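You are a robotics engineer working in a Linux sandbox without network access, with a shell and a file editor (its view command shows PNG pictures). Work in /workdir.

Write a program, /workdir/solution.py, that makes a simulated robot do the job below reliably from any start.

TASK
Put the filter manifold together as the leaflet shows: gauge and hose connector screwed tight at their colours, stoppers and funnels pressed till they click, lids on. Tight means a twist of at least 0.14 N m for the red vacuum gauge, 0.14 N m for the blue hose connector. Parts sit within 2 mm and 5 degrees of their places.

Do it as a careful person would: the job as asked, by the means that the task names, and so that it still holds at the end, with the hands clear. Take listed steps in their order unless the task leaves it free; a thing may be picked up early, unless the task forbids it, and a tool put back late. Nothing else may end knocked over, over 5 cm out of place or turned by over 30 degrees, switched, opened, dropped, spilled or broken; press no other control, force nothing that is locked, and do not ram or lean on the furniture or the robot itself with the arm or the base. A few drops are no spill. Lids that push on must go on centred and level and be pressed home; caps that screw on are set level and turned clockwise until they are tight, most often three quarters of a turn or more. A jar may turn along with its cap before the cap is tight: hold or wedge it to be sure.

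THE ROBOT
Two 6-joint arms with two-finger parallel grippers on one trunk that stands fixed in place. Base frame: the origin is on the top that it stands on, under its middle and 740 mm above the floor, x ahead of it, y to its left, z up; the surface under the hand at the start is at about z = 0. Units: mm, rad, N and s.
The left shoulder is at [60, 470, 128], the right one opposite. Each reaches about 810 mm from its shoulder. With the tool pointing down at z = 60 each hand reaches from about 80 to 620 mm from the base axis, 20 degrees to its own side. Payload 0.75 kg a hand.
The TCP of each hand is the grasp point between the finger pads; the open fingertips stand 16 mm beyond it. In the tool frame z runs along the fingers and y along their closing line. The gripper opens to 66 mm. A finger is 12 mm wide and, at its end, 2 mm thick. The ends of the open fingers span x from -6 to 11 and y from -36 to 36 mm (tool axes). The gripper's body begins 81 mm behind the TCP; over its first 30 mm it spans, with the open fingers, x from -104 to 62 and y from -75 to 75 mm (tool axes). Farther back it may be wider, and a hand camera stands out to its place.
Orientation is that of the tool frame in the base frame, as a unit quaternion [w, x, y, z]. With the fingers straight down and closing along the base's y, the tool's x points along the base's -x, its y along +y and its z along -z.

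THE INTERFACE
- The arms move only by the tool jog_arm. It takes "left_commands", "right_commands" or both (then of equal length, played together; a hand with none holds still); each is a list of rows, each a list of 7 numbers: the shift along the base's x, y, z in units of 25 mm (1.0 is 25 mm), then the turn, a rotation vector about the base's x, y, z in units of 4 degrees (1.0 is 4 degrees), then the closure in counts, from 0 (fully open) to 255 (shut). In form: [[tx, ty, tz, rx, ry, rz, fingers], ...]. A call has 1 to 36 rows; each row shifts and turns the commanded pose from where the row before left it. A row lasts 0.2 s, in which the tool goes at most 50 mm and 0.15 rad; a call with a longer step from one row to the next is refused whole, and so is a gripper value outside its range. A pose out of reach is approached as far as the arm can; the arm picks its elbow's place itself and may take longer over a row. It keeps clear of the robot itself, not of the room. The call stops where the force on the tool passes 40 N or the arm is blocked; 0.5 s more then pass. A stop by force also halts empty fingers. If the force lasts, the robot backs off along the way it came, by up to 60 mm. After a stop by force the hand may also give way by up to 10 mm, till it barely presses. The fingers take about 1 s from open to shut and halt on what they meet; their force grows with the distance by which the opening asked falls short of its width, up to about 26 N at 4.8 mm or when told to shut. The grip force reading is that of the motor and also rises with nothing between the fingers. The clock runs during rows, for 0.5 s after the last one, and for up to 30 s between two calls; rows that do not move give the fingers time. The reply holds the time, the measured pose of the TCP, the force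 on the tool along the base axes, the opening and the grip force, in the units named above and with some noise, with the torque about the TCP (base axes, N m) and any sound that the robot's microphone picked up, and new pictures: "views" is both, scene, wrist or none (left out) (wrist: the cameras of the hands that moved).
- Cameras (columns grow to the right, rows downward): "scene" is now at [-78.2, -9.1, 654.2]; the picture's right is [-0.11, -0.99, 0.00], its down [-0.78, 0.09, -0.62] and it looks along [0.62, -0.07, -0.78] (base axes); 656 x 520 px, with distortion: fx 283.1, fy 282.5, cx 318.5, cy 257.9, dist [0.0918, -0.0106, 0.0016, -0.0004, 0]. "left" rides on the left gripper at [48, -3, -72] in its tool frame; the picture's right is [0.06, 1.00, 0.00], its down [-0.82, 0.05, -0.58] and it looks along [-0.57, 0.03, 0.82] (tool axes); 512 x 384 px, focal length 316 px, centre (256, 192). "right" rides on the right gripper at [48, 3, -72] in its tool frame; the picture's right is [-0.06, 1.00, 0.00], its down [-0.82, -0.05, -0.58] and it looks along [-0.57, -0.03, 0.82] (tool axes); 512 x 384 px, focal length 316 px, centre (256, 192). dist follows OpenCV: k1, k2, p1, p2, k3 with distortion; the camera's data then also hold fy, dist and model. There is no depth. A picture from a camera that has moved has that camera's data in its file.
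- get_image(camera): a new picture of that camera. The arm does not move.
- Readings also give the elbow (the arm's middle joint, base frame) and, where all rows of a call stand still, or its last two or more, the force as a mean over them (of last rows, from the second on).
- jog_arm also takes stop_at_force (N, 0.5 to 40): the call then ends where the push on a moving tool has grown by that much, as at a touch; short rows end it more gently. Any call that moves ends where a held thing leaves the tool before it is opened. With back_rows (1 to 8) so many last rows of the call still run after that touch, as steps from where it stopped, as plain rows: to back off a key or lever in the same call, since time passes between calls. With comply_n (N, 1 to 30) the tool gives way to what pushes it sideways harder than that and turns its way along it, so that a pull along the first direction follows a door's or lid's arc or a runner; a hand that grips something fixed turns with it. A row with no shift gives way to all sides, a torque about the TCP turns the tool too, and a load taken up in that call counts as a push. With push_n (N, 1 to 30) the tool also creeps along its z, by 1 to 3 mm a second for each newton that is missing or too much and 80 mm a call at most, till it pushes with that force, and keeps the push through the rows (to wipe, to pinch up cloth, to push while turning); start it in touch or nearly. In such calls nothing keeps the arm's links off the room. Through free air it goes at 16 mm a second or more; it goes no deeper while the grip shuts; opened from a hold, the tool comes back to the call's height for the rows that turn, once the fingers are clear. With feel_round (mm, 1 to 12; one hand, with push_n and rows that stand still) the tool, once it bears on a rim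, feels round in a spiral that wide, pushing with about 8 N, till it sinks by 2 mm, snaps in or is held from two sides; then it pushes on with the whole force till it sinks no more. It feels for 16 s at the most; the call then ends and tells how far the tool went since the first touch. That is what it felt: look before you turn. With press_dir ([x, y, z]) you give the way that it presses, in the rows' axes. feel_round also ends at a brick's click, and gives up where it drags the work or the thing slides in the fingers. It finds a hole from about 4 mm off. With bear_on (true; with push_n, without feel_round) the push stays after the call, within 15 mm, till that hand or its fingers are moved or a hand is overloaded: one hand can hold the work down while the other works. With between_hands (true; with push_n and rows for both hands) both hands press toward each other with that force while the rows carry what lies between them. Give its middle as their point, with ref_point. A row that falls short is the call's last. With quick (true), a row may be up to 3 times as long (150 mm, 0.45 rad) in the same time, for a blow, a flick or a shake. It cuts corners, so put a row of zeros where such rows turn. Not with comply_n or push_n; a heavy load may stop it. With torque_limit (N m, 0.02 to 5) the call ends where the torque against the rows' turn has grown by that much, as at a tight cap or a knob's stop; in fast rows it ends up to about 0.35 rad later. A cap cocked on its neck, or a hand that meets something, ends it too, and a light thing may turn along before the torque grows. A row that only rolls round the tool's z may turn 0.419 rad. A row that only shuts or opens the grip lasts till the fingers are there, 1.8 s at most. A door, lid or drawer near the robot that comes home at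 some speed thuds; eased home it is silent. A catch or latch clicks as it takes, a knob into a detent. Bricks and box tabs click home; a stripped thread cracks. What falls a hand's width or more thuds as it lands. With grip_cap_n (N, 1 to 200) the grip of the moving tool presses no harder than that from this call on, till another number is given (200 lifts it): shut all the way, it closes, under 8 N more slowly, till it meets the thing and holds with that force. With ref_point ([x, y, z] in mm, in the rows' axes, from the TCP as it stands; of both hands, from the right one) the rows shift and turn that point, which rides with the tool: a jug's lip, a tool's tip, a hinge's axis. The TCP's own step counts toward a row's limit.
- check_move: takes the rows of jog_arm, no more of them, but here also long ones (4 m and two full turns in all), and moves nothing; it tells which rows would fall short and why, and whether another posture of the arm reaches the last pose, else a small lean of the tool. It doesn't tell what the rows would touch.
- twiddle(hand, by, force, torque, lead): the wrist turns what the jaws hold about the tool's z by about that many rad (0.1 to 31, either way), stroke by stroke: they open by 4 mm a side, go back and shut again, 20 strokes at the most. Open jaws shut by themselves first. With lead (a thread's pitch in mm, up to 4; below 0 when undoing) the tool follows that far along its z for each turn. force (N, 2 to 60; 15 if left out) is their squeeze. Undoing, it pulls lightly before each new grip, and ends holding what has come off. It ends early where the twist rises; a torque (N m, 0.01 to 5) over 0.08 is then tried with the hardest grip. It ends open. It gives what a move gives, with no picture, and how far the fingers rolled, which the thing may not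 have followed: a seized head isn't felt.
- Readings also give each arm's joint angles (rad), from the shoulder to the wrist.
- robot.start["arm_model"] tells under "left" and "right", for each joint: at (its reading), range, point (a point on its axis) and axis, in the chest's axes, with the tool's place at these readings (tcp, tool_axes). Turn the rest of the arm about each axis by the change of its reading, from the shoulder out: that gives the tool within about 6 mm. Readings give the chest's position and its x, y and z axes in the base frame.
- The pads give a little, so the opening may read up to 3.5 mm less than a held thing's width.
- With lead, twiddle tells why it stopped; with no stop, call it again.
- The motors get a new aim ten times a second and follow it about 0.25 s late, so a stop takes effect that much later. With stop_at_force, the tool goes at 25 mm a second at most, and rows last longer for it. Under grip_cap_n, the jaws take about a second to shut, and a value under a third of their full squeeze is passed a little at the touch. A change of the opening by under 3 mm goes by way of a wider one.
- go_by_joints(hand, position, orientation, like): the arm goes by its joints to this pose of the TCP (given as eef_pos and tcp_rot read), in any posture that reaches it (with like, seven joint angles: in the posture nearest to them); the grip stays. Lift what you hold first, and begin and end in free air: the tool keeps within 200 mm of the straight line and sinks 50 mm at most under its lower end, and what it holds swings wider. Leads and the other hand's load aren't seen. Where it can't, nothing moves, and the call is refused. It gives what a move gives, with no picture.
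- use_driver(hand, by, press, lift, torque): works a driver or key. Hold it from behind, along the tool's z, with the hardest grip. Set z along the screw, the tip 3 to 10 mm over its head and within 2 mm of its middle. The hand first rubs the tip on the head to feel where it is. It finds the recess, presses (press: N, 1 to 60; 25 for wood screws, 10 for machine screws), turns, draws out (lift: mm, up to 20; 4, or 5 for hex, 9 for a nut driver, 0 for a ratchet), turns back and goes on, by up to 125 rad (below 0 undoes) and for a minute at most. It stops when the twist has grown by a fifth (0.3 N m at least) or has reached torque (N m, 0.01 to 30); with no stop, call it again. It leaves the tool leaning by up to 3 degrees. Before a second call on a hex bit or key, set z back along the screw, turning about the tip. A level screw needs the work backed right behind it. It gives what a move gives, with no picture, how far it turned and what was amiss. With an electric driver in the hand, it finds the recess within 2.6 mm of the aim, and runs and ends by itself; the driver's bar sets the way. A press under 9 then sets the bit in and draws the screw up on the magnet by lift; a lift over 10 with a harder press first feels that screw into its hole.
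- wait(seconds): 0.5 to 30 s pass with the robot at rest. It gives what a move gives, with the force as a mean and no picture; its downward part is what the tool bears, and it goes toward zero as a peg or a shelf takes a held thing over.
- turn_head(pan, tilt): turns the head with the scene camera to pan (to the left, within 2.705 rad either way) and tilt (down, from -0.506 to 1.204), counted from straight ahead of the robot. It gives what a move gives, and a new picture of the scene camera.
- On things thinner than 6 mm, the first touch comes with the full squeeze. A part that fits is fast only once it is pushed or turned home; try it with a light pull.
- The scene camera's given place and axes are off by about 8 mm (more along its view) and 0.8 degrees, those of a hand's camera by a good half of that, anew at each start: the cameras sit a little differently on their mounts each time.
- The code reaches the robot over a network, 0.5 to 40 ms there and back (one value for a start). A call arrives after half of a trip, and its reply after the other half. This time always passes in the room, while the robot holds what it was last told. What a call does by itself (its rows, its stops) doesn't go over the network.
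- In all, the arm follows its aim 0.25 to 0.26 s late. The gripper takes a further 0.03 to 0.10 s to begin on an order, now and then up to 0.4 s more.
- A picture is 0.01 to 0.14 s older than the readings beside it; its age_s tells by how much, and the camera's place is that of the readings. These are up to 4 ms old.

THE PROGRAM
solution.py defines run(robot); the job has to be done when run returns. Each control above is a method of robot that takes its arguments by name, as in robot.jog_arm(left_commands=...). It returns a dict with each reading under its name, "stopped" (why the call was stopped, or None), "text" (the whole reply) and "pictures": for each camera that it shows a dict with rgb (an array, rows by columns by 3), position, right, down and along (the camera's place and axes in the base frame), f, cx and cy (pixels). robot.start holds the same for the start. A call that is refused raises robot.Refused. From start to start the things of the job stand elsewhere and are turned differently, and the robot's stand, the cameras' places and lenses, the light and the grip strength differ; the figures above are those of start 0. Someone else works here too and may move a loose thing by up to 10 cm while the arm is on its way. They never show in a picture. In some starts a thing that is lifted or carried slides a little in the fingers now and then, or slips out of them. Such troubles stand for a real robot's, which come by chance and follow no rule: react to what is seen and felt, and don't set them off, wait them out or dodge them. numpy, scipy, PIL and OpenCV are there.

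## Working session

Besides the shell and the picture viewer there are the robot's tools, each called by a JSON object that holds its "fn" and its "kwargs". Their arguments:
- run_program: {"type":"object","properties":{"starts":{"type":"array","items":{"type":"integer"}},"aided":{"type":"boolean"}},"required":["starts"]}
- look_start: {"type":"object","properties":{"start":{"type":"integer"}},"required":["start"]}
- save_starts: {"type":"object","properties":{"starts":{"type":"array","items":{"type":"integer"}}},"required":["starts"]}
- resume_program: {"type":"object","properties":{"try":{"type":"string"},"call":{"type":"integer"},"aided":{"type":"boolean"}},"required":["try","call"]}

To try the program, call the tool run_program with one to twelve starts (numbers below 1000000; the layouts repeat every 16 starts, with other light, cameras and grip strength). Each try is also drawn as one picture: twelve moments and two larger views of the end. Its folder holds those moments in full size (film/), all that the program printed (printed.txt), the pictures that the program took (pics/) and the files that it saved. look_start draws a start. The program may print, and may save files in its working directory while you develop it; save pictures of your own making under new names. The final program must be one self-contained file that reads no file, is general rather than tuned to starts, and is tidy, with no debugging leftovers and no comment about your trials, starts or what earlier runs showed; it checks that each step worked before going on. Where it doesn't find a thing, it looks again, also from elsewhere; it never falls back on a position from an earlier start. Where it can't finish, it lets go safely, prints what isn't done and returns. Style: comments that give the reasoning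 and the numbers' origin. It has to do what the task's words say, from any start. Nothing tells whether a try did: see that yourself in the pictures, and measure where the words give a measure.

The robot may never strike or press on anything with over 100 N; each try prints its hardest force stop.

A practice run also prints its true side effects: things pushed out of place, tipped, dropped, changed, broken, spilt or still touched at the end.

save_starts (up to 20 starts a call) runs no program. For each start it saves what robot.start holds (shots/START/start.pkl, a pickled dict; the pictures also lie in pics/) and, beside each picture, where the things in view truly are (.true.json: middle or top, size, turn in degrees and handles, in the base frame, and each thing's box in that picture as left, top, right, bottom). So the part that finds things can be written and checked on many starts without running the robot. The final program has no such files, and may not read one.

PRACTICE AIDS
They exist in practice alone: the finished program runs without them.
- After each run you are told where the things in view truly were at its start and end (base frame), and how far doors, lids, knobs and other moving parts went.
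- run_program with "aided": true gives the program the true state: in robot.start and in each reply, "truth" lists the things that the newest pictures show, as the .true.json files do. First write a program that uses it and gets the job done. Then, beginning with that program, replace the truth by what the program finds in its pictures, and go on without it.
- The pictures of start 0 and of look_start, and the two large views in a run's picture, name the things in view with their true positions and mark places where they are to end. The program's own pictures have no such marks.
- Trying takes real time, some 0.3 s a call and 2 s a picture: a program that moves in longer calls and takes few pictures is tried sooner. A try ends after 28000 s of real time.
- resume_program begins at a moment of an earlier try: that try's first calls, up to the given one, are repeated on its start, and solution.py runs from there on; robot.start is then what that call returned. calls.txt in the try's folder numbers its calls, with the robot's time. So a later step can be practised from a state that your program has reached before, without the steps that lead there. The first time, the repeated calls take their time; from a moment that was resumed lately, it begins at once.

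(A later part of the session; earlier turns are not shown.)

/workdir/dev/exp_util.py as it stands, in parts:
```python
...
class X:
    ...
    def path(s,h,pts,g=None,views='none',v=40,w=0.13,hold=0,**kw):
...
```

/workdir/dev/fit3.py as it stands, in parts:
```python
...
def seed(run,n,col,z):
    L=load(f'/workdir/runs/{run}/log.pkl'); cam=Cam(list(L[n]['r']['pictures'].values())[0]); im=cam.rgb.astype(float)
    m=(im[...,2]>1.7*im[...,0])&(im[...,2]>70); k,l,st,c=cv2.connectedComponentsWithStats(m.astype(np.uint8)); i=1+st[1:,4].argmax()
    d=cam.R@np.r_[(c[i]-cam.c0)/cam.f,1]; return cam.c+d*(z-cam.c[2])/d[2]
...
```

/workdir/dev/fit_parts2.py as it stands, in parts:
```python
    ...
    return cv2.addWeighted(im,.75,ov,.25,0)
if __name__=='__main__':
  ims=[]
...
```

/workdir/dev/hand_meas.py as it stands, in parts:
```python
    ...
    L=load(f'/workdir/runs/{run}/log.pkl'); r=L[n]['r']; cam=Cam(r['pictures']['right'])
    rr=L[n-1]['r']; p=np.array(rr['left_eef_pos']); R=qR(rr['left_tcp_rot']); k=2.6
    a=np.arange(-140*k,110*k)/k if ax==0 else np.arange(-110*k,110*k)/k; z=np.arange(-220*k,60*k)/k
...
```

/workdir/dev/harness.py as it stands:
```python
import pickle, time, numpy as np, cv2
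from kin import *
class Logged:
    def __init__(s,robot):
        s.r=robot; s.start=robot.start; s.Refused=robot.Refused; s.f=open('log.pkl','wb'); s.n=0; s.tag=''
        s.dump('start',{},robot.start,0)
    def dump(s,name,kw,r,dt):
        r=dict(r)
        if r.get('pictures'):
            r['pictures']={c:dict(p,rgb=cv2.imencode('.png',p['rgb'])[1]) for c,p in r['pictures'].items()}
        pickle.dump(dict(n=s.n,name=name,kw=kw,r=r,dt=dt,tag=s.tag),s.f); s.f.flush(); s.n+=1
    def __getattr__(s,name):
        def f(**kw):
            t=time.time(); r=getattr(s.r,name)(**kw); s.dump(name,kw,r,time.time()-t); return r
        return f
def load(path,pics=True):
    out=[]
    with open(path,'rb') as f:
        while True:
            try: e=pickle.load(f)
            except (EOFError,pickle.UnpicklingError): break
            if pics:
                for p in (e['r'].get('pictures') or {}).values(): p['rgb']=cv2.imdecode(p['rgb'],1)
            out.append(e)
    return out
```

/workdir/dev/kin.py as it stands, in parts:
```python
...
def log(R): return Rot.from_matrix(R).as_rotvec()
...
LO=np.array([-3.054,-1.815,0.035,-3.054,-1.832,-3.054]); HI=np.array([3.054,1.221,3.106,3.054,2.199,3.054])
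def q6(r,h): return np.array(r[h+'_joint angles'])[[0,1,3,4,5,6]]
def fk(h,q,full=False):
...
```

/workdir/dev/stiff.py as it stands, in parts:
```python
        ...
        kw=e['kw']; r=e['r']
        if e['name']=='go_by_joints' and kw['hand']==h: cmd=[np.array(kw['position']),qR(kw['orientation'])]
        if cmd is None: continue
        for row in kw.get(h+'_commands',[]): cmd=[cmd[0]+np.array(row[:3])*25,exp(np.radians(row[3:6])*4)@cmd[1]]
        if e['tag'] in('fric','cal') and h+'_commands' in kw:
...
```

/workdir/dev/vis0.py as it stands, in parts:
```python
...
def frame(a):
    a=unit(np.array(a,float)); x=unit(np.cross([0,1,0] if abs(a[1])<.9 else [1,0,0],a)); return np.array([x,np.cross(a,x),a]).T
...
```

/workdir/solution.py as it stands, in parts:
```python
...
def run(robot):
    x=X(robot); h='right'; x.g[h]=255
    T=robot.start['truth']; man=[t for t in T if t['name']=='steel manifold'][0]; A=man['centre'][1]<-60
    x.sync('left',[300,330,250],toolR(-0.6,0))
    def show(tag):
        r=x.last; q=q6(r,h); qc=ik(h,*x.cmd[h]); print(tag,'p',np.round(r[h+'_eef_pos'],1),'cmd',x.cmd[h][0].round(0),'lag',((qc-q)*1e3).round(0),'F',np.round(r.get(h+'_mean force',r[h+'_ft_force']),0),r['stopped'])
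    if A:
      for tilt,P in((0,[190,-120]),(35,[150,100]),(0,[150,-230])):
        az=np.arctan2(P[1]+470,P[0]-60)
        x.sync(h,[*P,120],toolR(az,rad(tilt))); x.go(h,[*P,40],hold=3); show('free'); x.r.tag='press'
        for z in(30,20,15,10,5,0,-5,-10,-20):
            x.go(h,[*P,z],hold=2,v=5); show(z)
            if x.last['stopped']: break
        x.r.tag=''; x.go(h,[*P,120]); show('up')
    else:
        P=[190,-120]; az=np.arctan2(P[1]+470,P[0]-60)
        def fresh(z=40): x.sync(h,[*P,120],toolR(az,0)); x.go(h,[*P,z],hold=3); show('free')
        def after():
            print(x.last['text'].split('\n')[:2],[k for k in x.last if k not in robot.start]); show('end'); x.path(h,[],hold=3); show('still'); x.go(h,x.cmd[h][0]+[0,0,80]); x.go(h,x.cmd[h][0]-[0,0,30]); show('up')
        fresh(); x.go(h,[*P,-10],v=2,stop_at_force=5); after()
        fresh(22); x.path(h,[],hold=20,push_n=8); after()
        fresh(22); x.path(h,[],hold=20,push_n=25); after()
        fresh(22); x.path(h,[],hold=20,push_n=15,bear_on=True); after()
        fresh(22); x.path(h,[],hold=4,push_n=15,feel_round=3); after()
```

View /workdir/tmp/a.png

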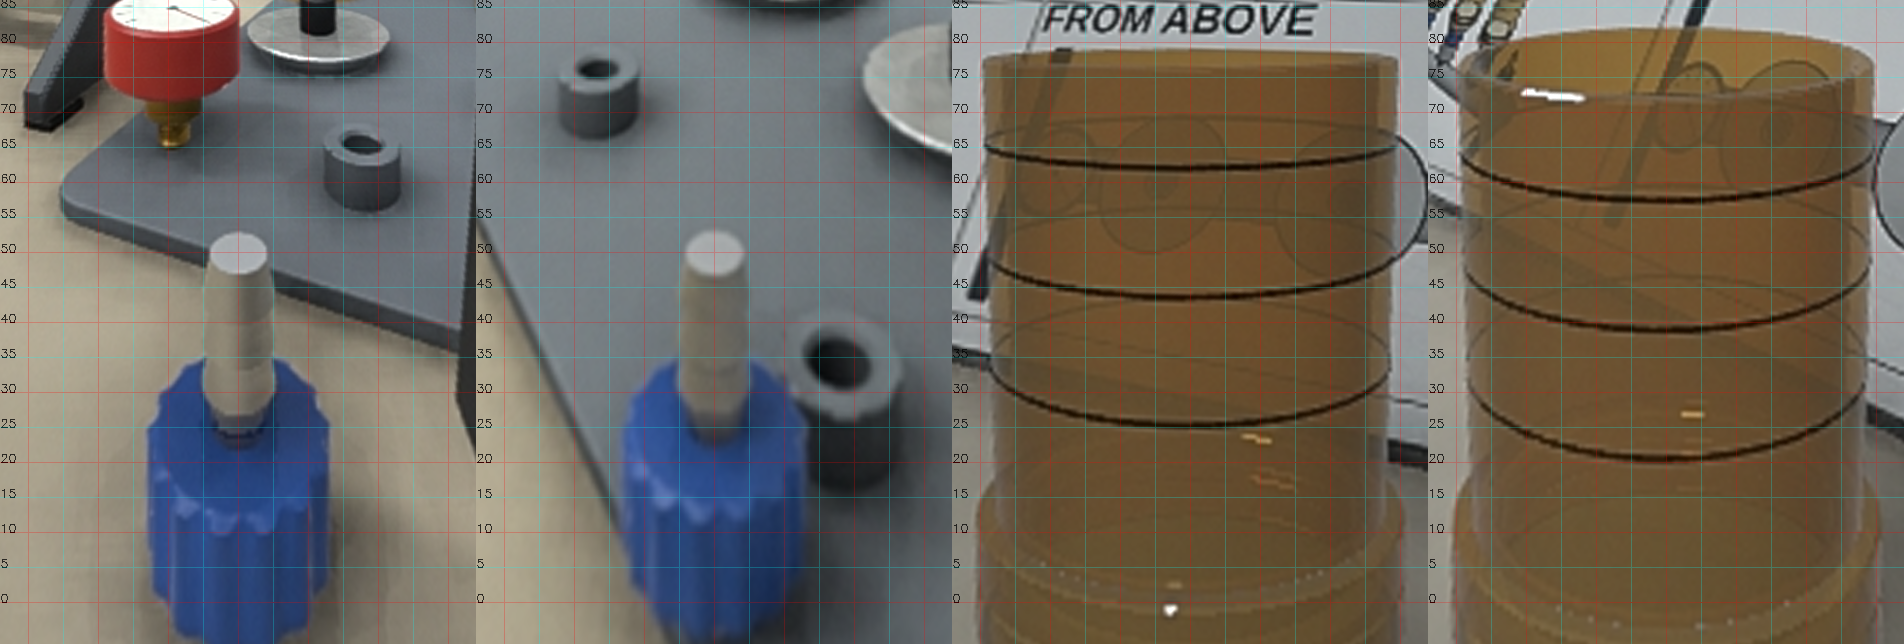

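```bash
mkdir -p /workdir/dev/src; cd /workdir/dev/src; cat > 10_geometry.py <<'E'
"""Puts the filter manifold together.

Units are mm, rad and N. Poses are 4 x 4 matrices in the base frame. A small motion is six
numbers: a shift, then a turn about the origin of the thing that moves, both along the base axes.
"""
import itertools
from collections import namedtuple

import cv2
import numpy as np

rad = np.radians
norm = np.linalg.norm
UP = np.array([0.0, 0.0, 1.0])


# ---------------------------------------------------------------- poses

def unit(v):
    return v / (norm(v, axis=-1, keepdims=True) + 1e-12)


def cross(a, b):
    return a[..., [1, 2, 0]] * b[..., [2, 0, 1]] - a[..., [2, 0, 1]] * b[..., [1, 2, 0]]


def rot(*vector):
    return cv2.Rodrigues(np.array(vector, float))[0]


def rotvec(R):
    return cv2.Rodrigues(R)[0].ravel()


def angle(a, b):
    return float(np.arccos(np.clip(unit(a) @ unit(b), -1, 1)))


def pose(p=(0, 0, 0), R=np.eye(3)):
    T = np.eye(4)
    T[:3, :3], T[:3, 3] = R, p
    return T


def inv(T):
    return pose(-T[:3, 3] @ T[:3, :3], T[:3, :3].T)


def apply(T, P):
    return np.asarray(P, float) @ T[:3, :3].T + T[:3, 3]


def nudge(T, d):
    return pose(T[:3, 3] + d[:3], rot(*d[3:]) @ T[:3, :3])


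def gap(A, B):
    """The small motion that takes B to A."""
    return np.r_[A[:3, 3] - B[:3, 3], rotvec(A[:3, :3] @ B[:3, :3].T)]


def shifted(T, d):
    return pose(T[:3, 3] + d, T[:3, :3])


def swing(a, b):
    """The shortest turn that takes direction a to direction b."""
    return rot(*unit(cross(a, b) + 1e-9) * angle(a, b))


def lever(r):
    """Turns a small motion about one point into the same motion about the point r farther on."""
    L = np.eye(6)
    L[:3, 3:] = [[0, r[2], -r[1]], [-r[2], 0, r[0]], [r[1], -r[0], 0]]
    return L


def doubt(shift, turn, about=(0, 0, 0)):
    """Covariance of a pose, from standard errors of its shift and of its turn about a point."""
    L = lever(-np.asarray(about, float))
    return L @ np.diag(np.r_[shift * np.ones(3), turn * np.ones(3)] ** 2) @ L.T


def from_quaternion(q):
    q = unit(np.array(q, float))
    return rot(*unit(q[1:]) * 2 * np.arctan2(norm(q[1:]), q[0]))


def to_quaternion(R):
    v = rotvec(R)
    return [float(x) for x in (np.cos(norm(v) / 2), *unit(v) * np.sin(norm(v) / 2))]


E
cat > 20_shapes.py <<'E'
# ---------------------------------------------------------------- shapes

class Lathe:
    """A solid of revolution about z.

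    A row of the profile is (r, z, weight of the circle there, weight of the outline from there to
    the next row). It runs out along the bottom, up the outside and in along the top. The weights
    say how well these edges show in a picture.
    """

    def __init__(self, *profile):
        rows = np.array(profile, float)
        self.rz, self.circles, self.outlines = rows[:, :2], rows[:, 2], rows[:-1, 3]
        self.step = np.diff(self.rz, axis=0)
        self.normal = unit(self.step[:, ::-1] * [1, -1])
        self.corner = unit(np.r_[self.normal[:1], self.normal] + np.r_[self.normal, self.normal[-1:]])
        turn = np.arange(24) * np.pi / 12
        ring = np.c_[np.cos(turn), np.sin(turn), 0 * turn]
        rings = [r * ring + z * UP for r, z in self.rz]
        self.hulls = [np.r_[a, b] for a, b, n in zip(rings, rings[1:], self.normal) if n[0] > 0.05]
        self.points = np.concatenate(self.hulls)

    def edges(self, eye, spacing):
        """Rows of (point, tangent, outward normal, weight) along the edges that eye may see."""
        def placed(turn, rz, normal, tangent, weight):
            out = np.c_[np.cos(turn), np.sin(turn), 0 * turn]
            along = cross(UP, out) if tangent is None else tangent[0] * out + tangent[1] * UP
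            return np.c_[rz[:, :1] * out + rz[:, 1:] * UP, along, normal[0] * out + normal[1] * UP,
                         0 * turn + weight]
        rows = [np.zeros((0, 10))]
        for i in np.flatnonzero(self.circles):
            count = max(10, int(2 * np.pi * self.rz[i, 0] / spacing))
            turn = np.arange(count) * 2 * np.pi / count
            rows.append(placed(turn, self.rz[i:i + 1], self.corner[i], None, self.circles[i]))
        for i in np.flatnonzero(self.outlines):
            n, count = self.normal[i], max(1, int(norm(self.step[i]) / spacing))
            grazing = (n @ self.rz[i] - n[1] * eye[2]) / (n[0] * norm(eye[:2]) + 1e-9)
            if abs(grazing) < 0.98:
                turn = np.arctan2(eye[1], eye[0]) + np.repeat([-1, 1], count) * np.arccos(grazing)
                rz = self.rz[i] + np.tile(np.arange(count) + 0.5, 2)[:, None] / count * self.step[i]
                rows.append(placed(turn, rz, n, unit(self.step[i]), self.outlines[i]))
        return np.concatenate(rows)

    def hides(self, eye, P):
        """For each point: does the ray from eye meet one of the profile's cones before it?"""
        d, z0 = P - eye, self.rz[:-1, 1]
        rise = np.where(abs(self.step[:, 1]) < 1e-3, 1e-3, self.step[:, 1])
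        slope = self.step[:, 0] / rise
        r, dr = self.rz[:-1, 0] + slope * (eye[2] - z0), slope * d[:, 2:]
        a = (d[:, :2] ** 2).sum(1)[:, None] - dr ** 2 + 1e-9
        b, c = (d[:, :2] @ eye[:2])[:, None] - r * dr, eye[:2] @ eye[:2] - r * r
        square = b * b - a * c
        t = (-b + np.sqrt(abs(square)) * np.array([-1, 1])[:, None, None]) / a
        share = (eye[2] + t * d[:, 2:] - z0) / rise
        return ((square > 0) & (t > 0) & (t < 1) & (share >= 0) & (share <= 1)).any((0, 2))


class Prism:
    """A convex solid between two polygons. The edges along the sides in `plain` are not used."""

    def __init__(self, A, B, plain=()):
        A, B, count = np.array(A, float), np.array(B, float), len(A)
        self.points = np.r_[A, B]
        self.hulls = [self.points]
        sides = [(i, (i + 1) % count) for i in range(count)]
        faces = [A, B] + [np.array([A[i], A[j], B[j], B[i]]) for i, j in sides]
        middles = np.array([f.mean(0) for f in faces])
        normals = unit(np.array([cross(f[2] - f[0], f[3] - f[1]) for f in faces]))
        self.normal = normals * np.sign(((middles - self.points.mean(0)) * normals).sum(1))[:, None]
        self.offset = (middles * self.normal).sum(1)
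        self.lines = [(A[j], B[j], 2 + i, 2 + j) for i, j in sides]
        self.lines += [(P[i], P[j], k, 2 + i) for i, j in sides if i not in plain for k, P in enumerate((A, B))]

    def edges(self, eye, spacing):
        front, rows = self.normal @ eye > self.offset, [np.zeros((0, 10))]
        for a, b, i, j in self.lines:
            if front[i] != front[j]:
                count = max(1, int(norm(b - a) / spacing))
                rest = np.r_[unit(b - a), unit(self.normal[i] + self.normal[j]), 1]
                rows.append(np.c_[a + (np.arange(count)[:, None] + 0.5) / count * (b - a), np.tile(rest, (count, 1))])
        return np.concatenate(rows)

    def hides(self, eye, P):
        rate = (P - eye) @ self.normal.T + 1e-9
        t = (self.offset - self.normal @ eye) / rate
        return np.where(rate < 0, t, 0).max(1) < np.where(rate > 0, t, 1).min(1).clip(max=1)


def box(x, y, z):
    return [(x[0], y[0], z), (x[1], y[0], z), (x[1], y[1], z), (x[0], y[1], z)]


# All sizes below were measured by fitting these outlines to close pictures from many sides.
# A model is a list of (solid, its pose in the model). A part's origin is the middle of its bottom.
CUP_X, PORT_X = (-82.8, 0.0, 82.8), 138.3        # along the manifold, from its red to its blue end
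CUP = Lathe((0, 47.4, 0, 0), (14, 49.4, 0, 0), (18, 51.4, .5, 1), (18, 75, 1, 0), (16.6, 75, 0, 0),
            (15, 73.9, 1, 0), (15, 54, 0, 0), (0, 54, 0, 0))
PORT = Lathe((0, 36, 0, 0), (11.1, 36, 0, 0), (11.1, 49.4, 1, 1), (11.1, 59.2, 1, 0), (11.1, 62, 1, 0),
             (6.1, 62, 0, 0), (5.4, 61.3, 1, 0), (5.4, 50, 0, 0), (0, 50, 0, 0))
TUBE = Lathe((0, -150, 0, 0), (12.5, -150, 0, 0), (12.5, -125, 0, .5), (12.5, 125, 0, 0), (12.5, 150, 0, 0),
             (0, 150, 0, 0))
FOOT = Prism(*([(x, *yz) for yz in ((-60, 3), (60, 3), (60, 13.5), (20, 47.5), (-20, 47.5), (-60, 13.5))]
               for x in (-4.5, 4.5)), plain=[0])
MANIFOLD = ([(CUP, pose((x, 0, 0))) for x in CUP_X] + [(PORT, pose((s * PORT_X, 0, 0))) for s in (-1, 1)]
            + [(FOOT, pose((s * 156.5, 0, 0))) for s in (-1, 1)] + [(TUBE, pose((0, 0, 30), rot(0, np.pi / 2, 0)))])

SHAPES = dict(
    gauge=Lathe((0, 0, 0, 0), (3.5, 0, 0, 0), (4.5, 1, .5, 1), (4.5, 10, 0, 0), (8.7, 10, .5, .5), (8.7, 22.3, 0, 0),
                (19.9, 22.3, 0, 0), (21, 23.4, 1, 1), (21, 40.9, 1, 0), (19.9, 42, 0, 0), (18.9, 42, 1, 0),
                (0, 42, 0, 0)),
    connector=Lathe((0, 0, 0, 0), (3.5, 0, 0, 0), (4.5, 1, .5, 1), (4.5, 10, 0, 0), (12.8, 10, 1, 1),
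                    (12.8, 24.5, 1, 0), (4, 24.5, 0, 0), (5.1, 28.5, 0, .7), (5.1, 44, 0, 1), (4.05, 50, 2, 0),
                    (0, 50, 0, 0)),
    stopper=Lathe((0, 0, 0, 0), (12, 0, .5, 1), (14.55, 3.4, .5, 1), (14.55, 14.6, 0, 0), (18, 14.6, 1, 1),
                  (18, 25, 1, 0), (7.35, 25, 1, 0), (5.3, 23.2, 1, 0), (5.3, 1, 0, 0), (0, 1, 0, 0)),
    base=Lathe((0, 0, 0, 0), (3.9, 0, 0, 0), (4.9, 1, .5, 1), (4.9, 25, 0, 0), (10.8, 25, 1, 1), (10.8, 28.6, 0, 1),
               (26, 38, 1, 1), (26, 50.5, 1, 0), (23.7, 50.5, 1, 0), (23.4, 46, .5, 0), (0, 46, 0, 0)),
    frit=Lathe((0, 0, 0, 0), (21.5, 0, 0, 0), (22, 1.5, 1, 1), (22, 9, 1, 0), (0, 9, 0, 0)),
    funnel=Lathe((26.5, 0, 0, 0), (30, 0, 1, 1), (30, 14.7, .5, 0), (27.4, 14.8, 0, 1), (29.1, 78, 1, 0),
                 (26.6, 78, 1, 0), (25, 14, 0, 0), (26.5, 0, 0, 0)),
    lid=Lathe((0, 0, 0, 0), (24, 0, 0, 0), (24, 6, 0, 0), (30, 6, 0, 0), (30, 8.5, 1, 0), (7.9, 9.6, 1, 1),
              (7.9, 23.5, 1, 0), (6.5, 25, .5, 0), (0, 25, 0, 0)))

# A finger in the tool frame, with its tip's inner face at y = 0: a wedge, and the bow behind it.
FINGER = Prism(box((-4.5, 6.5), (0, 2), 16), box((-20, 22), (3, 22), -40))
BOW = Prism(box((0, 22), (3, 22), -36), box((0, 31), (3, 28), -50))


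def fingers(opening):
    mirrors = [np.diag([1.0, s, 1, 1]) @ pose((0, opening / 2, 0)) for s in (-1, 1)]
    return [(solid, T) for T in mirrors for solid in (FINGER, BOW)]


def moved(model, T):
    return [(solid, T @ S) for solid, S in model]


E
cat > 30_vision.py <<'E'
# ---------------------------------------------------------------- fitting outlines to pictures

Fit = namedtuple("Fit", "pose cov quality count")


def camera_pose(picture):
    u, _, v = np.linalg.svd(np.array([picture["right"], picture["down"], picture["along"]], float).T)
    return pose(picture["position"], u @ v)


class View:
    """A picture, the pose it was taken from, and the places in it that something else hides."""

    def __init__(self, picture, T):
        self.pose, self.dist = T, picture.get("dist")
        self.f = np.array([picture["f"], picture.get("fy", picture["f"])])
        self.centre = np.array([picture["cx"], picture["cy"]]) - 0.5     # counted from a pixel's middle
        self.image = cv2.GaussianBlur(picture["rgb"].astype(np.float32), (0, 0), 0.6)
        self.size = np.array(self.image.shape[1::-1])
        self.hidden = np.zeros(self.image.shape[:2], bool)
        self.field = None

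    def project(self, P):
        X = (P - self.pose[:3, 3]) @ self.pose[:3, :3]
        u = (X[..., :2] / np.maximum(X[..., 2:], 1)).clip(-8, 8)
        if self.dist is not None:
            k1, k2, p1, p2, k3 = self.dist
            x, y = u[..., 0], u[..., 1]
            r2 = np.minimum(x * x + y * y, 3)                # the lens model holds inside the picture only
            k = 1 + r2 * (k1 + r2 * (k2 + r2 * k3))
            u = np.stack([x * k + 2 * p1 * x * y + p2 * (r2 + 2 * x * x),
                          y * k + 2 * p2 * x * y + p1 * (r2 + 2 * y * y)], -1)
        return u * self.f + self.centre

    def at(self, image, uv, outside=0):
        """The image's values at these places."""
        i = uv.round().astype(int)
        inside = ((i > 2) & (i < self.size - 3)).all(-1)
        values = image[i[..., 1] * inside, i[..., 0] * inside]
        values[~inside] = outside
        return values

    def shadow(self, model, margin=0):
        """Where the model covers the picture, widened by a margin in pixels."""
        mask = np.zeros(self.hidden.shape, np.uint8)
        for solid, T in model:
            for hull in solid.hulls:
                cv2.fillConvexPoly(mask, cv2.convexHull(self.project(apply(T, hull)).round().astype(np.int32)), 1)
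        return cv2.dilate(mask, np.ones((2 * margin + 1,) * 2, np.uint8)) > 0

    def outline(self, model, T, hidden):
        """Points on the model's visible edges, about 5 px apart: place and tangent in the model, and weight."""
        eye = apply(inv(T), self.pose[:3, 3])
        rows = []
        for solid, S in model:
            local = apply(inv(S), eye)
            e = solid.edges(local, 5 * norm(local - solid.points.mean(0)) / self.f[0])
            rows.append(np.c_[apply(S, e[:, :3]), e[:, 3:6] @ S[:3, :3].T, e[:, 6:9] @ S[:3, :3].T, e[:, 9]])
        e = np.concatenate(rows)
        e = e[~self.at(hidden, self.project(apply(T, e[:, :3])), True)]
        for solid, S in model:
            e = e[~solid.hides(apply(inv(S), eye), apply(inv(S), e[:, :3] + 0.15 * e[:, 6:9]))]
        return e[:, :3], e[:, 3:6], e[:, 9]

    def linearise(self, points, tangents, T):
        """The points' places in the picture, the edges' normals, and how the places follow a small motion."""
        P = apply(T, points)
        uv = self.project(P)
        J = np.stack([self.project(P + 0.1 * axis) - uv for axis in np.eye(3)], -1) / 0.1
        t = unit(np.einsum("nij,nj->ni", J, tangents @ T[:3, :3].T))
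        return uv, t[:, ::-1] * [1, -1], np.concatenate([J, cross((P - T[:3, 3])[:, None], J)], -1)

    def nearest_edges(self, uv, n, reach):
        """Looks along each normal for an edge: its distance in pixels, and its strength from 0 to 1."""
        s = np.arange(-reach - 1, reach + 1.01, 0.5)
        line = uv[:, None] + s[:, None] * n[:, None]
        colours = sum(cv2.remap(self.image, (line + k * (n[:, None, ::-1] * [1, -1])).astype(np.float32), None,
                                cv2.INTER_LINEAR, borderMode=cv2.BORDER_REPLICATE) for k in (-1, 0, 1))
        g = norm(colours[:, 2:] - colours[:, :-2], axis=2) / (3 * np.sqrt(3))       # grey levels per pixel
        peak = (g[:, 1:-1] > g[:, :-2]) & (g[:, 1:-1] >= g[:, 2:])
        score = peak * np.minimum(g[:, 1:-1], 25) * np.exp(-(s[2:-2] / reach) ** 2)
        i, j = np.arange(len(g)), score.argmax(1) + 1
        a, b, c = g[i, j - 1], g[i, j], g[i, j + 1]
        found = score.max(1) > 0
        return found * (s[j + 1] + 0.25 * (a - c) / np.minimum(a - 2 * b + c, -1e-6)), found * np.minimum(b / 6, 1)

    def agreement(self, uv, n, weights, reach):
        """For each shift of up to `reach` pixels: how well the picture's edges run along the outline."""
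        if self.field is None:
            soft = cv2.GaussianBlur(self.image, (0, 0), 1.0)
            gx, gy = cv2.Sobel(soft, -1, 1, 0) / 8, cv2.Sobel(soft, -1, 0, 1) / 8
            xx, xy, yy = (gx * gx).mean(2), (gx * gy).mean(2), (gy * gy).mean(2)
            gain = np.minimum(np.sqrt(xx + yy) / 6, 1) / (xx + yy + 1e-6) * ~self.hidden
            # Twice the edge's direction, so that it doesn't matter which side is the brighter one.
            self.field = [np.pad(part * gain, 120) for part in (xx - yy, 2 * xy)]
        total = np.zeros((2 * reach + 1,) * 2, np.float32)
        places = uv.round().astype(int).clip(-30, self.size + 29) + 120
        for (x, y), a, b in zip(places.tolist(), (weights * (n[:, 0] ** 2 - n[:, 1] ** 2)).tolist(),
                                (weights * 2 * n[:, 0] * n[:, 1]).tolist()):
            window = np.s_[y - reach:y + reach + 1, x - reach:x + reach + 1]
            total += a * self.field[0][window] + b * self.field[1][window]
        return total / weights.sum()

    def fit(self, model, T0, cov, hidden=None):
        """The model's pose that suits the picture best, given that it is near T0 with this covariance."""
        hidden = self.hidden if hidden is None else hidden
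        points, tangents, weights = self.outline(model, T0, hidden)
        best, best_score = Fit(T0, cov, 0.0, 0), -np.inf
        if len(points) < 12:
            return best
        prior = np.linalg.inv(cov)
        uv, n, J = self.linearise(points, tangents, T0)
        # The doubt splits into a shift of the whole outline, which is searched through, and a change
        # of its form, which is sampled.
        drift = J.mean(0)
        drift_cov = drift @ cov @ drift.T + np.eye(2)
        gain = cov @ drift.T @ np.linalg.inv(drift_cov)
        form_cov = cov - gain @ drift @ cov
        across = np.einsum("ni,nij->nj", n, J)
        blur = np.sqrt(np.einsum("ni,ij,nj->n", across, form_cov, across).mean())
        reach = int(min(3 * np.sqrt(drift_cov.diagonal().max()) + 1, 90))
        shifts = np.stack(np.meshgrid(*[np.arange(-reach, reach + 1)] * 2), -1)
        penalty = 0.006 * np.einsum("abi,ij,abj->ab", shifts, np.linalg.inv(drift_cov), shifts)
        draws = np.random.default_rng(0).multivariate_normal(np.zeros(6), form_cov, int(min(1 + 2 * blur ** 2, 40)))
        draws[0] = 0
        some, starts = np.s_[::1 + len(points) // 160], []
        for d in draws:
            for _ in range(1 + (reach > 25)):      # a long shift changes the form too, so it is searched again
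                uv, n, _ = self.linearise(points[some], tangents[some], nudge(T0, d))
                score = self.agreement(uv, n, weights[some], reach) - penalty
                d = d + gain @ shifts.reshape(-1, 2)[score.argmax()]
            starts.append((score.max(), d))
        for _, d in sorted(starts, key=lambda s: -s[0])[:4]:
            fit = self.refine(model, nudge(T0, d), T0, prior, hidden, blur)
            d = gap(fit.pose, T0)
            score = fit.quality - 0.004 * d @ prior @ d
            if score > best_score:
                best, best_score = fit, score
        return best

    def refine(self, model, T, T0, prior, hidden, blur):
        reaches = [6, 4] * int(blur > 2.5) + [4, 3, 3, 2, 2, 2]
        for k, reach in enumerate(reaches):
            if k in (0, len(reaches) - 3):
                points, tangents, weights = self.outline(model, T, hidden)
                if len(points) < 12:
                    return Fit(T0, np.linalg.inv(prior), 0.0, 0)
            uv, n, J = self.linearise(points, tangents, T)
            across = np.einsum("ni,nij->nj", n, J)
            offset, strength = self.nearest_edges(uv, n, reach)
            # An edge is good to 0.35 px, but neighbours err alike: at most 60 count as independent.
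            w = weights * strength / (1 + (offset / (0.4 * reach)) ** 2) * min(1, 60 / len(uv)) / 0.35 ** 2
            cov = np.linalg.inv(across.T * w @ across + prior)
            T = nudge(T, cov @ (across.T @ (w * offset) - prior @ gap(T, T0)))
        return Fit(T, cov, float(np.average(strength * np.exp(-(offset / 0.8) ** 2), weights=weights)), len(uv))


E
python - <<'E'
import pickle,numpy as np
for s in (0,3,7,12):
    S=pickle.load(open(f'/workdir/shots/{s}/start.pkl','rb')); m=S['arm_model']['right']
    if s==0: print(m)
    print(S['chest position'],[j['point'] for j in m['joints']][:2] if 'joints' in m else '', {c:(p['f'],p['cx'],p['cy']) for c,p in S['pictures'].items()})
E
```

```text
{'at': [0.90146, 0.31957, 0.0, 0.97267, 0.0, 1.86401, 0.89972], 'range': [[-3.05433, 3.05433], [-1.81514, 1.22173], [0.0, 0.0], [0.03491, 3.10669], [-3.05433, 3.05433], [-1.8326, 2.19911], [-3.05433, 3.05433]], 'point': [[60.0, -470.0, -48.0], [60.0, -470.0, 0.0], [60.0, -470.0, 0.0], [153.6, -351.7, 266.1], [272.9, -200.9, 321.1], [332.5, -125.5, 348.6], [331.6, -126.8, 243.9]], 'axis': [[0.0, 0.0, 1.0], [-0.7842, 0.6205, 0.0], [0.0, 0.0, 0.0], [-0.7842, 0.6205, 0.0], [0.5966, 0.754, 0.2749], [-0.7842, 0.6205, 0.0001], [-0.0092, -0.0116, -0.9999]], 'slides': [False, False, False, False, False, False, False], 'tcp': [330.8, -127.9, 148.9], 'tool_axes': [[-1.0, -0.0009, 0.0085], [-0.001, 0.9999, -0.0116], [-0.0084, -0.0116, -0.9999]]}
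[-0.1, -0.1, 128.0]  {'scene': (283.1, 318.5, 257.9), 'right': (315.8, 256.0, 192.0), 'left': (315.8, 256.0, 192.0)}
[0.1, -0.0, 128.1]  {'scene': (293.0, 318.5, 257.9), 'right': (315.8, 256.0, 192.0), 'left': (315.8, 256.0, 192.0)}
[-0.0, 0.0, 127.8]  {'scene': (249.0, 318.5, 257.9), 'right': (315.8, 256.0, 192.0), 'left': (315.8, 256.0, 192.0)}
[-0.0, 0.1, 128.0]  {'scene': (228.7, 318.5, 257.9), 'right': (315.8, 256.0, 192.0), 'left': (315.8, 256.0, 192.0)}
```

```bash
cd /workdir/dev/src; cat > 40_arm.py <<'E'
# ---------------------------------------------------------------- the arms

# Link lengths, from robot.start["arm_model"]. The upper arm stands BEND off its joint's zero.
UPPER_ARM, BEND, FOREARM, HAND = 305.94, 0.1974, 300.0, 199.7
OPEN = 66.0
# Joint ranges with some room to spare. The wrist stays bent one way, clear of where its two rolls line up.
LOWEST = np.array([-2.9, -1.7, 0.15, -2.6, 0.3, -2.9])
HIGHEST = np.array([2.9, 1.15, 3.0, 2.6, 2.12, 2.9])
# Friction keeps a joint behind its command by about this, going up and going down; refined as the arm moves.
TRAIL = np.array([[2.5, -4, 8, 2, 3, 3], [-2.5, -28, -10, -2, -7, -3]]) * 1e-3
# The joints' stiffness in N mm per rad, from the lag and the force when the fingers press on the table.
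STIFFNESS = np.array([60, 240, 230, 20, 85, 10]) * 1e3


class Jolt(Exception):
    """A move did not run to its end."""


class Arm:
    """One arm: its true pose as far as it is known, and moves that allow for the joints' friction."""

    def __init__(self, robot, side):
        self.robot, self.side = robot, side
        self.sign = 1 if side == "left" else -1
        self.mirror = np.diag([1.0, -self.sign, 1, 1])       # the left arm mirrors the right one
        self.shoulder = np.array([60.0, 470 * self.sign, 128])
        # What the calibration finds: the joints' zero errors, the stand's pose, the camera's pose on the hand.
        self.offsets, self.stand = np.zeros(6), pose(self.shoulder)
        self.read(robot.start)
        self.mount = inv(self.read_pose) @ camera_pose(robot.start["pictures"][side])
        self.aim, self.heading, self.trail = self.q.copy(), np.zeros(6), TRAIL.copy()
        self.closure = 0

    def read(self, reply):
        self.reply = reply
        self.q = np.delete(reply[self.side + "_joint angles"], 2)        # the third reading is no joint
        self.read_pose = pose(reply[self.side + "_eef_pos"], from_quaternion(reply[self.side + "_tcp_rot"]))
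        self.width = reply[self.side + "_width"]
        self.force = np.array(reply.get(self.side + "_mean force", reply[self.side + "_ft_force"]))

    def chain(self, q, stand):
        """The tool's pose, the joints' axes and a point on each axis."""
        waist = rot(0, 0, q[0])
        elbow = waist @ [np.sin(q[1] + BEND), 0, np.cos(q[1] + BEND)] * UPPER_ARM
        fore = waist @ rot(0, q[1] + q[2], 0)
        wrist = elbow + fore[:, 2] * FOREARM
        rolled = fore @ rot(0, 0, q[3])
        R = rolled @ rot(0, q[4], 0) @ rot(0, 0, q[5])
        axes = np.array([UP, waist[:, 1], waist[:, 1], fore[:, 2], rolled[:, 1], R[:, 2]])
        frame = stand @ self.mirror
        return (frame @ pose(wrist + R[:, 2] * HAND, R) @ self.mirror, -self.sign * axes @ frame[:3, :3].T,
                apply(frame, [0 * UP, 0 * UP, elbow, wrist, wrist, wrist]))

    def nominal(self, q):
        return self.chain(q, pose(self.shoulder))[0]

    def true(self, q):
        return self.chain(q + self.offsets, self.stand)

    def tool(self):
        """The tool's true pose. The pose reading is finer than the joint readings, so it is the one corrected."""
        return self.true(self.q)[0] @ inv(self.nominal(self.q)) @ self.read_pose

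    def jacobian(self, q, point):
        _, axes, points = self.true(q)
        return np.c_[cross(axes, point - points), axes].T

    def solve(self, T):
        """The joint readings at which the tool truly has this pose, or None."""
        T = self.mirror @ inv(self.stand) @ T @ self.mirror
        wrist = T[:3, 3] - T[:3, 2] * HAND
        d = norm(wrist)
        if not 170 < d < UPPER_ARM + FOREARM - 6:
            return None
        slope = np.arctan2(norm(wrist[:2]), wrist[2])
        upper = slope - np.arccos((UPPER_ARM ** 2 + d * d - FOREARM ** 2) / (2 * UPPER_ARM * d)) - BEND
        fore = slope + np.arccos((FOREARM ** 2 + d * d - UPPER_ARM ** 2) / (2 * FOREARM * d))
        waist = np.arctan2(wrist[1], wrist[0])
        W = rot(0, -fore, 0) @ rot(0, 0, -waist) @ T[:3, :3]
        q = np.array([waist, upper, fore - upper, np.arctan2(W[1, 2], W[0, 2]), np.arccos(W[2, 2].clip(-1, 1)),
                      np.arctan2(W[2, 1], -W[2, 0])]) - self.offsets
        return q if (q > LOWEST).all() and (q < HIGHEST).all() else None

    def line(self, A, B):
        """Joint readings along the straight way from pose A to pose B, or None."""
        d = gap(B, A)
        count = int(max(norm(d[:3]) / 20, norm(d[3:]) / 0.1)) + 1
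        qs = [self.solve(nudge(A, d * (k + 1) / count)) for k in range(count)]
        if all(q is not None for q in qs) and abs(np.diff(qs, axis=0)).max(initial=0) < 0.5:
            return qs

    def send(self, aims, speed=40.0, rest=0, **options):
        """Commands these joint values in turn, at up to `speed` mm a row, and rests for some rows."""
        rows = []
        for aim in aims:
            for count in itertools.count(1):
                poses = [self.nominal(q) for q in np.linspace(self.aim, aim, count + 1)]
                steps = [gap(B, A) for A, B in zip(poses, poses[1:])]
                if all(norm(d[:3]) <= speed and norm(d[3:]) <= 0.14 for d in steps):
                    break
            rows += [[*map(float, np.r_[d[:3] / 25, d[3:] / rad(4)]), self.closure] for d in steps]
            self.aim = np.array(aim)
        rows += [[0] * 6 + [self.closure]] * rest
        while rows:
            extra = options if len(rows) <= 36 else {}
            self.read(self.robot.jog_arm(**{self.side + "_commands": rows[:36]}, **extra))
            rows = rows[36:]
            if self.reply["stopped"] or "out of reach" in self.reply["text"]:
                self.aim, self.heading = self.q.copy(), np.zeros(6)      # the robot now commands what it measures
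                raise Jolt(self.reply["stopped"] or "out of reach")

    def move(self, qs, **options):
        """Goes through these joint readings in free air; a joint that turns round is led by its trail."""
        lead, last, turned, aims = self.aim - self.q, self.q, self.q, []
        for q in qs:
            way = np.sign(q - last) * (abs(q - last) > 0.001)            # less is within the readings' step
            reverses = (way != 0) & (way != self.heading)
            lead = np.where(reverses, np.where(way > 0, *self.trail), lead)
            turned, self.heading = np.where(reverses, last, turned), np.where(reverses, way, self.heading)
            last = np.where(way != 0, q, last)
            aims.append(last + lead)
        self.send(aims, **options)
        for row, way in zip(self.trail, (1, -1)):
            ran = (self.heading == way) & ((self.q - turned) * way > 0.008)
            row += 0.5 * ran * (self.aim - self.q - row)

    def glide(self, T, **options):
        qs = self.line(self.tool(), T)
        if qs is None:
            raise Jolt("no straight way")
        self.move(qs, **options)

    def grip(self, opening, **options):
        self.closure = int(round(255 * (1 - np.clip(opening, 0, OPEN) / OPEN)))
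        self.send([], rest=3, **options)

    def view(self):
        """What the hand's camera shows now, with the fingers blanked out."""
        if self.side not in (self.reply.get("pictures") or {}):
            self.read(self.robot.get_image(camera=self.side))
        tool = self.tool()
        view = View(self.reply["pictures"][self.side], tool @ self.mount)
        view.hidden = view.shadow(moved(fingers(self.width), tool), 5)
        return view


# ---------------------------------------------------------------- calibration

class Calibration:
    """A Kalman filter over the errors of both arms and the head camera, and over the manifold's pose.

    Each arm has 18 numbers: joint zeros, camera mount and stand. Then come six for the head camera
    and six for the manifold, which serves as the calibration target.
    """
    FIRST = dict(left=0, right=18)
    HEAD, PLACE = np.s_[36:42], np.s_[42:48]
    FLAT = np.array([1, 1, 0.02, 0.02, 0.02, 1])                 # the manifold stands flat on the table

    def __init__(self, arms):
        self.arms, self.head, self.manifold = arms, pose(), None
        arm = [.025, .01, .01, .05, .025, .04] + [5, 5, 6] + [.01] * 3 + [1, 1, 2.5, .006, .006, .001]
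        self.cov = np.diag(np.array(arm * 2 + [8, 8, 12] + [.014] * 3 + [1] * 6) ** 2)

    def put_manifold(self, T, shift, turn):
        self.manifold = T
        self.cov[self.PLACE], self.cov[:, self.PLACE] = 0, 0
        self.cov[self.PLACE, self.PLACE] = doubt(shift * self.FLAT[:3], turn * self.FLAT[3:])

    def effect(self, view, point, arm=None, rides=False):
        """How each error seems to move a thing at `point`, which stands still or rides with the hand."""
        J = np.zeros((6, 48))
        camera = -lever(point - view.pose[:3, 3])
        if arm is None:
            J[:, self.HEAD] = camera @ np.kron(np.eye(2), (view.pose @ inv(self.head))[:3, :3])
            return J
        i = self.FIRST[arm.side]
        J[:, i + 6:i + 12] = camera @ np.kron(np.eye(2), arm.tool()[:3, :3])
        if not rides:
            J[:, i:i + 6], J[:, i + 12:i + 18] = -arm.jacobian(arm.q, point), -lever(point - arm.shoulder)
        return J

    def measure(self, view, model, T, J, noise, least, hidden=None):
        """Fits a model that is expected at T and, if the fit is good, learns from where it shows."""
        cov = J @ self.cov @ J.T
        cov = cov + np.diag(cov.diagonal()) * 0.05 ** 2 + noise      # J itself is off by some 5 %
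        fit = view.fit(model, T, cov, hidden)
        if fit.quality < least:
            return None
        gain = self.cov @ J.T @ np.linalg.inv(cov)
        d = gain @ gap(fit.pose, T)
        self.cov = self.cov - gain @ (cov - fit.cov) @ gain.T
        for arm in self.arms:
            joints, mount, stand = d[self.FIRST[arm.side]:][:18].reshape(3, 6)
            arm.offsets, arm.mount, arm.stand = arm.offsets + joints, nudge(arm.mount, mount), nudge(arm.stand, stand)
        self.head = nudge(self.head, d[self.HEAD])
        if self.manifold is not None:
            self.manifold = nudge(self.manifold, d[self.PLACE])
        return fit

    def see_fingers(self, arm):
        view, tool = arm.view(), arm.tool()
        tips = ~view.shadow([(FINGER, tool @ S @ pose((0, 0, 8)))] * 0) | True
        return self.measure(view, fingers(arm.width)[::2], tool, self.effect(view, tool[:3, 3], arm, True),
                            doubt(0.25, 0.004), 0.5, ~tips)

    def see_manifold(self, view, model, arm=None, least=0.5):
        """Returns the manifold's pose as it seems from this view, which is what counts for a hand near by."""
        J = self.effect(view, self.manifold[:3, 3], arm)
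        J[:, self.PLACE] = np.eye(6)
        # What no calibration explains: 0.5 mm and 0.15 degrees at the hand.
        fit = self.measure(view, model, self.manifold, J, doubt(0.5, 0.003, view.pose[:3, 3] - self.manifold[:3, 3]), least)
        return fit


E
cd ..; cat > build.py <<'E'
import glob,sys
src=''.join(open(f).read() for f in sorted(glob.glob('/workdir/dev/src/*.py')))
open('/workdir/dev/sol.py','w').write(src)
if len(sys.argv)>1:
    if sys.argv[1]=='final': open('/workdir/solution.py','w').write(src)
    else: open('/workdir/solution.py','w').write("import os,sys; os.environ['OMP_NUM_THREADS']=os.environ['OPENBLAS_NUM_THREADS']='1'; sys.path.insert(0,'/workdir/dev')\n"+src+"\n\n"+open(f'/workdir/dev/{sys.argv[1]}.py').read())
E
python build.py
cat > t_cal.py <<'E'
import os; os.environ['OMP_NUM_THREADS']=os.environ['OPENBLAS_NUM_THREADS']='1'
import sys,time,pickle
from sol import *
from harness import load
np.set_printoptions(precision=1,suppress=True,linewidth=170)
class Fake: pass
def calibrate(run,verbose=True,fing=False):
    L=load(f'/workdir/runs/{run}/log.pkl'); rb=Fake(); rb.start=L[0]['r']; arms=[Arm(rb,s) for s in('left','right')]; C=Calibration(arms)
    m=[t for t in L[0]['r']['truth'] if t['name']=='steel manifold'][0]; M=pose([*m['centre'][:2],0],rot(0,0,rad(m['yaw'])))
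    C.put_manifold(nudge(M,np.array([9,-7,0,0,0,.03])),12,.04)
    for a in arms:
        if fing: f=C.see_fingers(a); print('fingers',f and (round(f.quality,2),f.count))
    out=[]
    for e in L:
        if e['tag']!='cal': continue
        for a in arms:
            if a.side in (e['r'].get('pictures') or {}):
                a.read(e['r']); v=a.view(); t=time.time(); M0=C.manifold; f=C.see_manifold(v,MANIFOLD,a)
                out.append(f'{a.side[0]} fail' if f is None else f'{a.side[0]} q{f.quality:.2f} d{norm(gap(f.pose,M0)[:3]):.1f}/{np.degrees(norm(gap(f.pose,M0)[3:])):.1f} {time.time()-t:.1f}s')
    if verbose:
        print(run,' | '.join(out)); print('man err',gap(C.manifold,M)*[1,1,1,57,57,57])
        for a in arms: print(a.side,a.offsets*1e3,gap(a.mount,Arm(rb,a.side).mount)*[1,1,1,1e3,1e3,1e3],gap(a.stand,pose(a.shoulder))*[1,1,1,1e3,1e3,1e3])
    return L,arms,C
if __name__=='__main__':
    for run in sys.argv[1:]: calibrate(run)
E
python t_cal.py 005_start12 005_start5 005_start8
```

```text
005_start12 r q0.76 d21.5/1.7 0.7s | r q0.75 d11.7/1.7 0.2s | r q0.75 d0.9/0.3 0.1s | r q0.73 d2.0/0.3 0.1s | r q0.73 d0.8/0.1 0.1s | r q0.76 d1.8/0.2 0.1s | r q0.78 d0.8/0.1 0.1s | r q0.73 d1.0/0.1 0.1s | r q0.70 d1.1/0.0 0.1s | r q0.78 d1.3/0.1 0.1s | r q0.72 d0.5/0.1 0.1s | r q0.73 d0.6/0.1 0.1s | r q0.74 d0.4/0.1 0.1s | r q0.75 d0.2/0.0 0.1s | r q0.79 d0.5/0.0 0.1s | r q0.70 d1.3/0.1 0.1s | r q0.82 d1.1/0.1 0.1s | r q0.76 d0.7/0.1 0.1s | r q0.71 d0.5/0.2 0.1s | r q0.74 d1.0/0.0 0.1s | r q0.75 d0.6/0.1 0.1s | r q0.76 d1.4/0.2 0.1s | l q0.78 d9.7/6.4 0.6s | l q0.71 d1.8/0.6 0.1s | l q0.74 d2.8/0.3 0.1s | l q0.77 d2.8/0.2 0.1s | l q0.81 d1.5/0.1 0.1s | l q0.76 d0.4/0.1 0.1s | l q0.74 d1.3/0.1 0.1s | l q0.76 d1.9/0.3 0.1s | l q0.72 d0.7/0.1 0.1s | l q0.74 d0.9/0.1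 0.1s | l q0.80 d1.2/0.1 0.1s | l q0.72 d0.7/0.1 0.1s | l q0.73 d0.6/0.1 0.1s | l q0.78 d0.4/0.1 0.1s | l q0.74 d0.8/0.0 0.1s | l q0.77 d0.2/0.1 0.0s | l q0.82 d0.5/0.1 0.0s | l q0.80 d1.0/0.1 0.0s | l q0.72 d0.6/0.1 0.1s | l q0.72 d1.2/0.4 0.1s | l q0.76 d1.1/0.1 0.1s | l q0.79 d0.7/0.0 0.1s
man err [-1.5  0.1 -0.  -0.  -0.  -0.3]
left [ 28.4  -0.5   0.7 -79.   -0.9 -29.5] [-5.3  1.1  1.1  5.5  1.2  1.9] [-0.  -1.2  2.   1.7  5.2 -0. ]
right [  4.9   6.7   0.5 -25.7  14.2  37. ] [-0.4 -0.3  2.9 14.2 -6.9  2.6] [0.1 1.2 1.6 0.6 0.7 0. ]
005_start5 r q0.75 d17.9/3.6 0.5s | r q0.72 d3.5/0.5 0.1s | r q0.81 d0.7/0.1 0.1s | r q0.72 d0.7/0.2 0.1s | r q0.76 d0.5/0.3 0.1s | r q0.76 d0.9/0.3 0.1s | r q0.75 d0.8/0.2 0.1s | r q0.76 d0.6/0.2 0.1s | r q0.71 d0.1/0.1 0.1s | r q0.64 d0.9/0.1 0.1s | r q0.68 d0.8/0.0 0.1s | r q0.69 d0.9/0.1 0.1s | r q0.71 d0.8/0.1 0.1s | r q0.69 d0.9/0.1 0.1s | r q0.68 d0.9/0.1 0.1s | r q0.71 d0.8/0.1 0.1s | r q0.73 d0.4/0.1 0.1s | r q0.76 d0.7/0.0 0.1s | r q0.61 d1.3/0.1 0.1s | r q0.75 d0.4/0.1 0.1s | r q0.72 d0.4/0.1 0.1s | r q0.70 d0.4/0.1 0.1s | l q0.70 d24.5/2.6 0.4s | l q0.74 d1.6/0.4 0.1s | l q0.68 d1.8/0.3 0.1s | l q0.72 d3.1/0.3 0.1s | l q0.70 d1.3/0.1 0.1s | l q0.69 d1.1/0.2 0.1s | l q0.64 d2.4/0.2 0.1s | l q0.61 d1.7/0.2 0.1s | l q0.64 d0.4/0.1 0.1s | l q0.67 d0.6/0.1 0.1s | l q0.64 d1.2/0.2 0.1s | l q0.73 d0.7/0.2 0.1s | l q0.66 d1.4/0.1 0.1s | l q0.69 d0.9/0.2 0.1s | l q0.66 d0.3/0.1 0.1s | l q0.69 d1.9/0.2 0.1s | l q0.65 d0.2/0.2 0.1s | l q0.69 d0.6/0.2 0.1s | l q0.62 d0.3/0.1 0.1s | l q0.75 d0.8/0.2 0.1s | l q0.68 d0.5/0.1 0.1s | l q0.66 d0.8/0.1 0.1s
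man err [-3.   1.6 -0.   0.  -0.   0.1]
left [-13.1  -3.9  -4.7  32.4  30.6 -13.3] [  6.4   0.7 -10.9  -2.3  -2.9   0.7] [ 0.   2.2 -0.2 -7.2  8.4  0. ]
right [-12.    3.3  -6.1  50.5  19.   -7. ] [  2.6  -0.1 -11.8   0.7   9.9  -0.2] [ 0.1 -2.2  0.8  5.6  5.9 -0. ]
005_start8 r q0.65 d17.4/1.4 0.6s | r q0.71 d1.6/0.2 0.1s | r q0.65 d1.5/0.2 0.1s | r q0.70 d2.6/0.3 0.1s | r q0.70 d1.4/0.1 0.1s | r q0.68 d0.4/0.1 0.0s | r q0.68 d1.3/0.1 0.0s | r q0.74 d0.8/0.0 0.1s | r q0.70 d0.5/0.1 0.1s | r q0.70 d0.8/0.1 0.1s | r q0.70 d0.6/0.1 0.1s | r q0.73 d0.3/0.2 0.0s | r q0.66 d0.4/0.1 0.1s | r q0.72 d1.2/0.1 0.1s | r q0.71 d0.8/0.1 0.1s | r q0.70 d0.3/0.1 0.1s | r q0.67 d0.6/0.0 0.1s | r q0.67 d1.1/0.1 0.1s | r q0.70 d1.1/0.1 0.1s | r q0.71 d1.2/0.1 0.1s | r q0.71 d1.7/0.2 0.1s | r q0.69 d0.4/0.1 0.1s | l q0.71 d21.7/2.0 0.6s | l q0.77 d1.3/0.2 0.1s | l q0.78 d0.4/0.1 0.1s | l q0.78 d4.4/0.2 0.1s | l q0.76 d1.7/0.2 0.1s | l q0.82 d1.2/0.2 0.1s | l q0.75 d1.3/0.1 0.1s | l q0.77 d0.5/0.0 0.1s | l q0.73 d0.3/0.0 0.1s | l q0.74 d1.0/0.1 0.1s | l q0.72 d1.3/0.1 0.1s | l q0.79 d0.8/0.1 0.1s | l q0.77 d0.3/0.1 0.1s | l q0.73 d2.6/0.4 0.1s | l q0.81 d0.5/0.1 0.1s | l q0.74 d0.7/0.1 0.1s | l q0.78 d0.6/0.1 0.1s | l q0.77 d0.5/0.1 0.1s | l q0.73 d0.5/0.1 0.1s | l q0.78 d0.7/0.1 0.1s | l q0.79 d0.8/0.1 0.1s | l q0.74 d0.6/0.2 0.1s
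man err [ 2.8 -2.3 -0.  -0.  -0.  -0.2]
left [  1.9   0.6  -1.3   4.7 -24.6 -15.7] [-2.5 -6.4 -5.3  2.4 -1.2  1. ] [-0.   0.1  2.6 -4.6  6.   0. ]
right [ -2.1   0.9   6.5 -15.7  -7.8  48.2] [ 4.3  2.9 -1.9 -1.4  3.8  3.2] [ 0.1 -0.1  1.   4.2  3.   0. ]
```

```bash
cd /workdir/dev; cat > fit_finger.py <<'E'
from t_cal import *
import sol
from scipy.optimize import least_squares
data=[]
for run in('005_start12','005_start5','005_start8'):
    L,arms,C=calibrate(run,False)
    for a in arms:
        E=[e for e in L if a.side in (e['r'].get('pictures') or {}) and e['tag']=='cal']
        im=np.percentile([e['r']['pictures'][a.side]['rgb'] for e in E],80,axis=0).astype(np.uint8)
        i=C.FIRST[a.side]; data.append((im,a.mount,np.sqrt(C.cov.diagonal()[i+6:i+12]),E[0]['r']['pictures'][a.side],np.mean([e['r'][a.side+'_width'] for e in E])))
pickle.dump(data,open('/workdir/tmp/fing.pkl','wb'))
print(data[0][2]*[1,1,1,1e3,1e3,1e3],[d[4] for d in data])
ims=[]
for im,mount,sd,pic,w in data:
    v=View(dict(pic,rgb=im),mount); o=cv2.resize((255*(im[...,::-1]/255.)**.6).astype(np.uint8),None,fx=1.2,fy=1.2)
    P,_,_=v.outline(fingers(w),pose(),v.hidden)
    for u in v.project(P): cv2.circle(o,tuple(int(k) for k in u*1.2),1,(0,0,255),-1)
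    ims.append(o)
cv2.imwrite('/workdir/tmp/a.png',np.vstack([np.hstack(ims[:3]),np.hstack(ims[3:])]))
E
python fit_finger.py
```

```text
[0.3 0.5 0.6 1.1 1.3 9.6] [np.float64(65.90000000000003), np.float64(66.09999999999997), np.float64(65.90000000000003), np.float64(65.90000000000003), np.float64(66.29999999999998), np.float64(65.90000000000003)]
```

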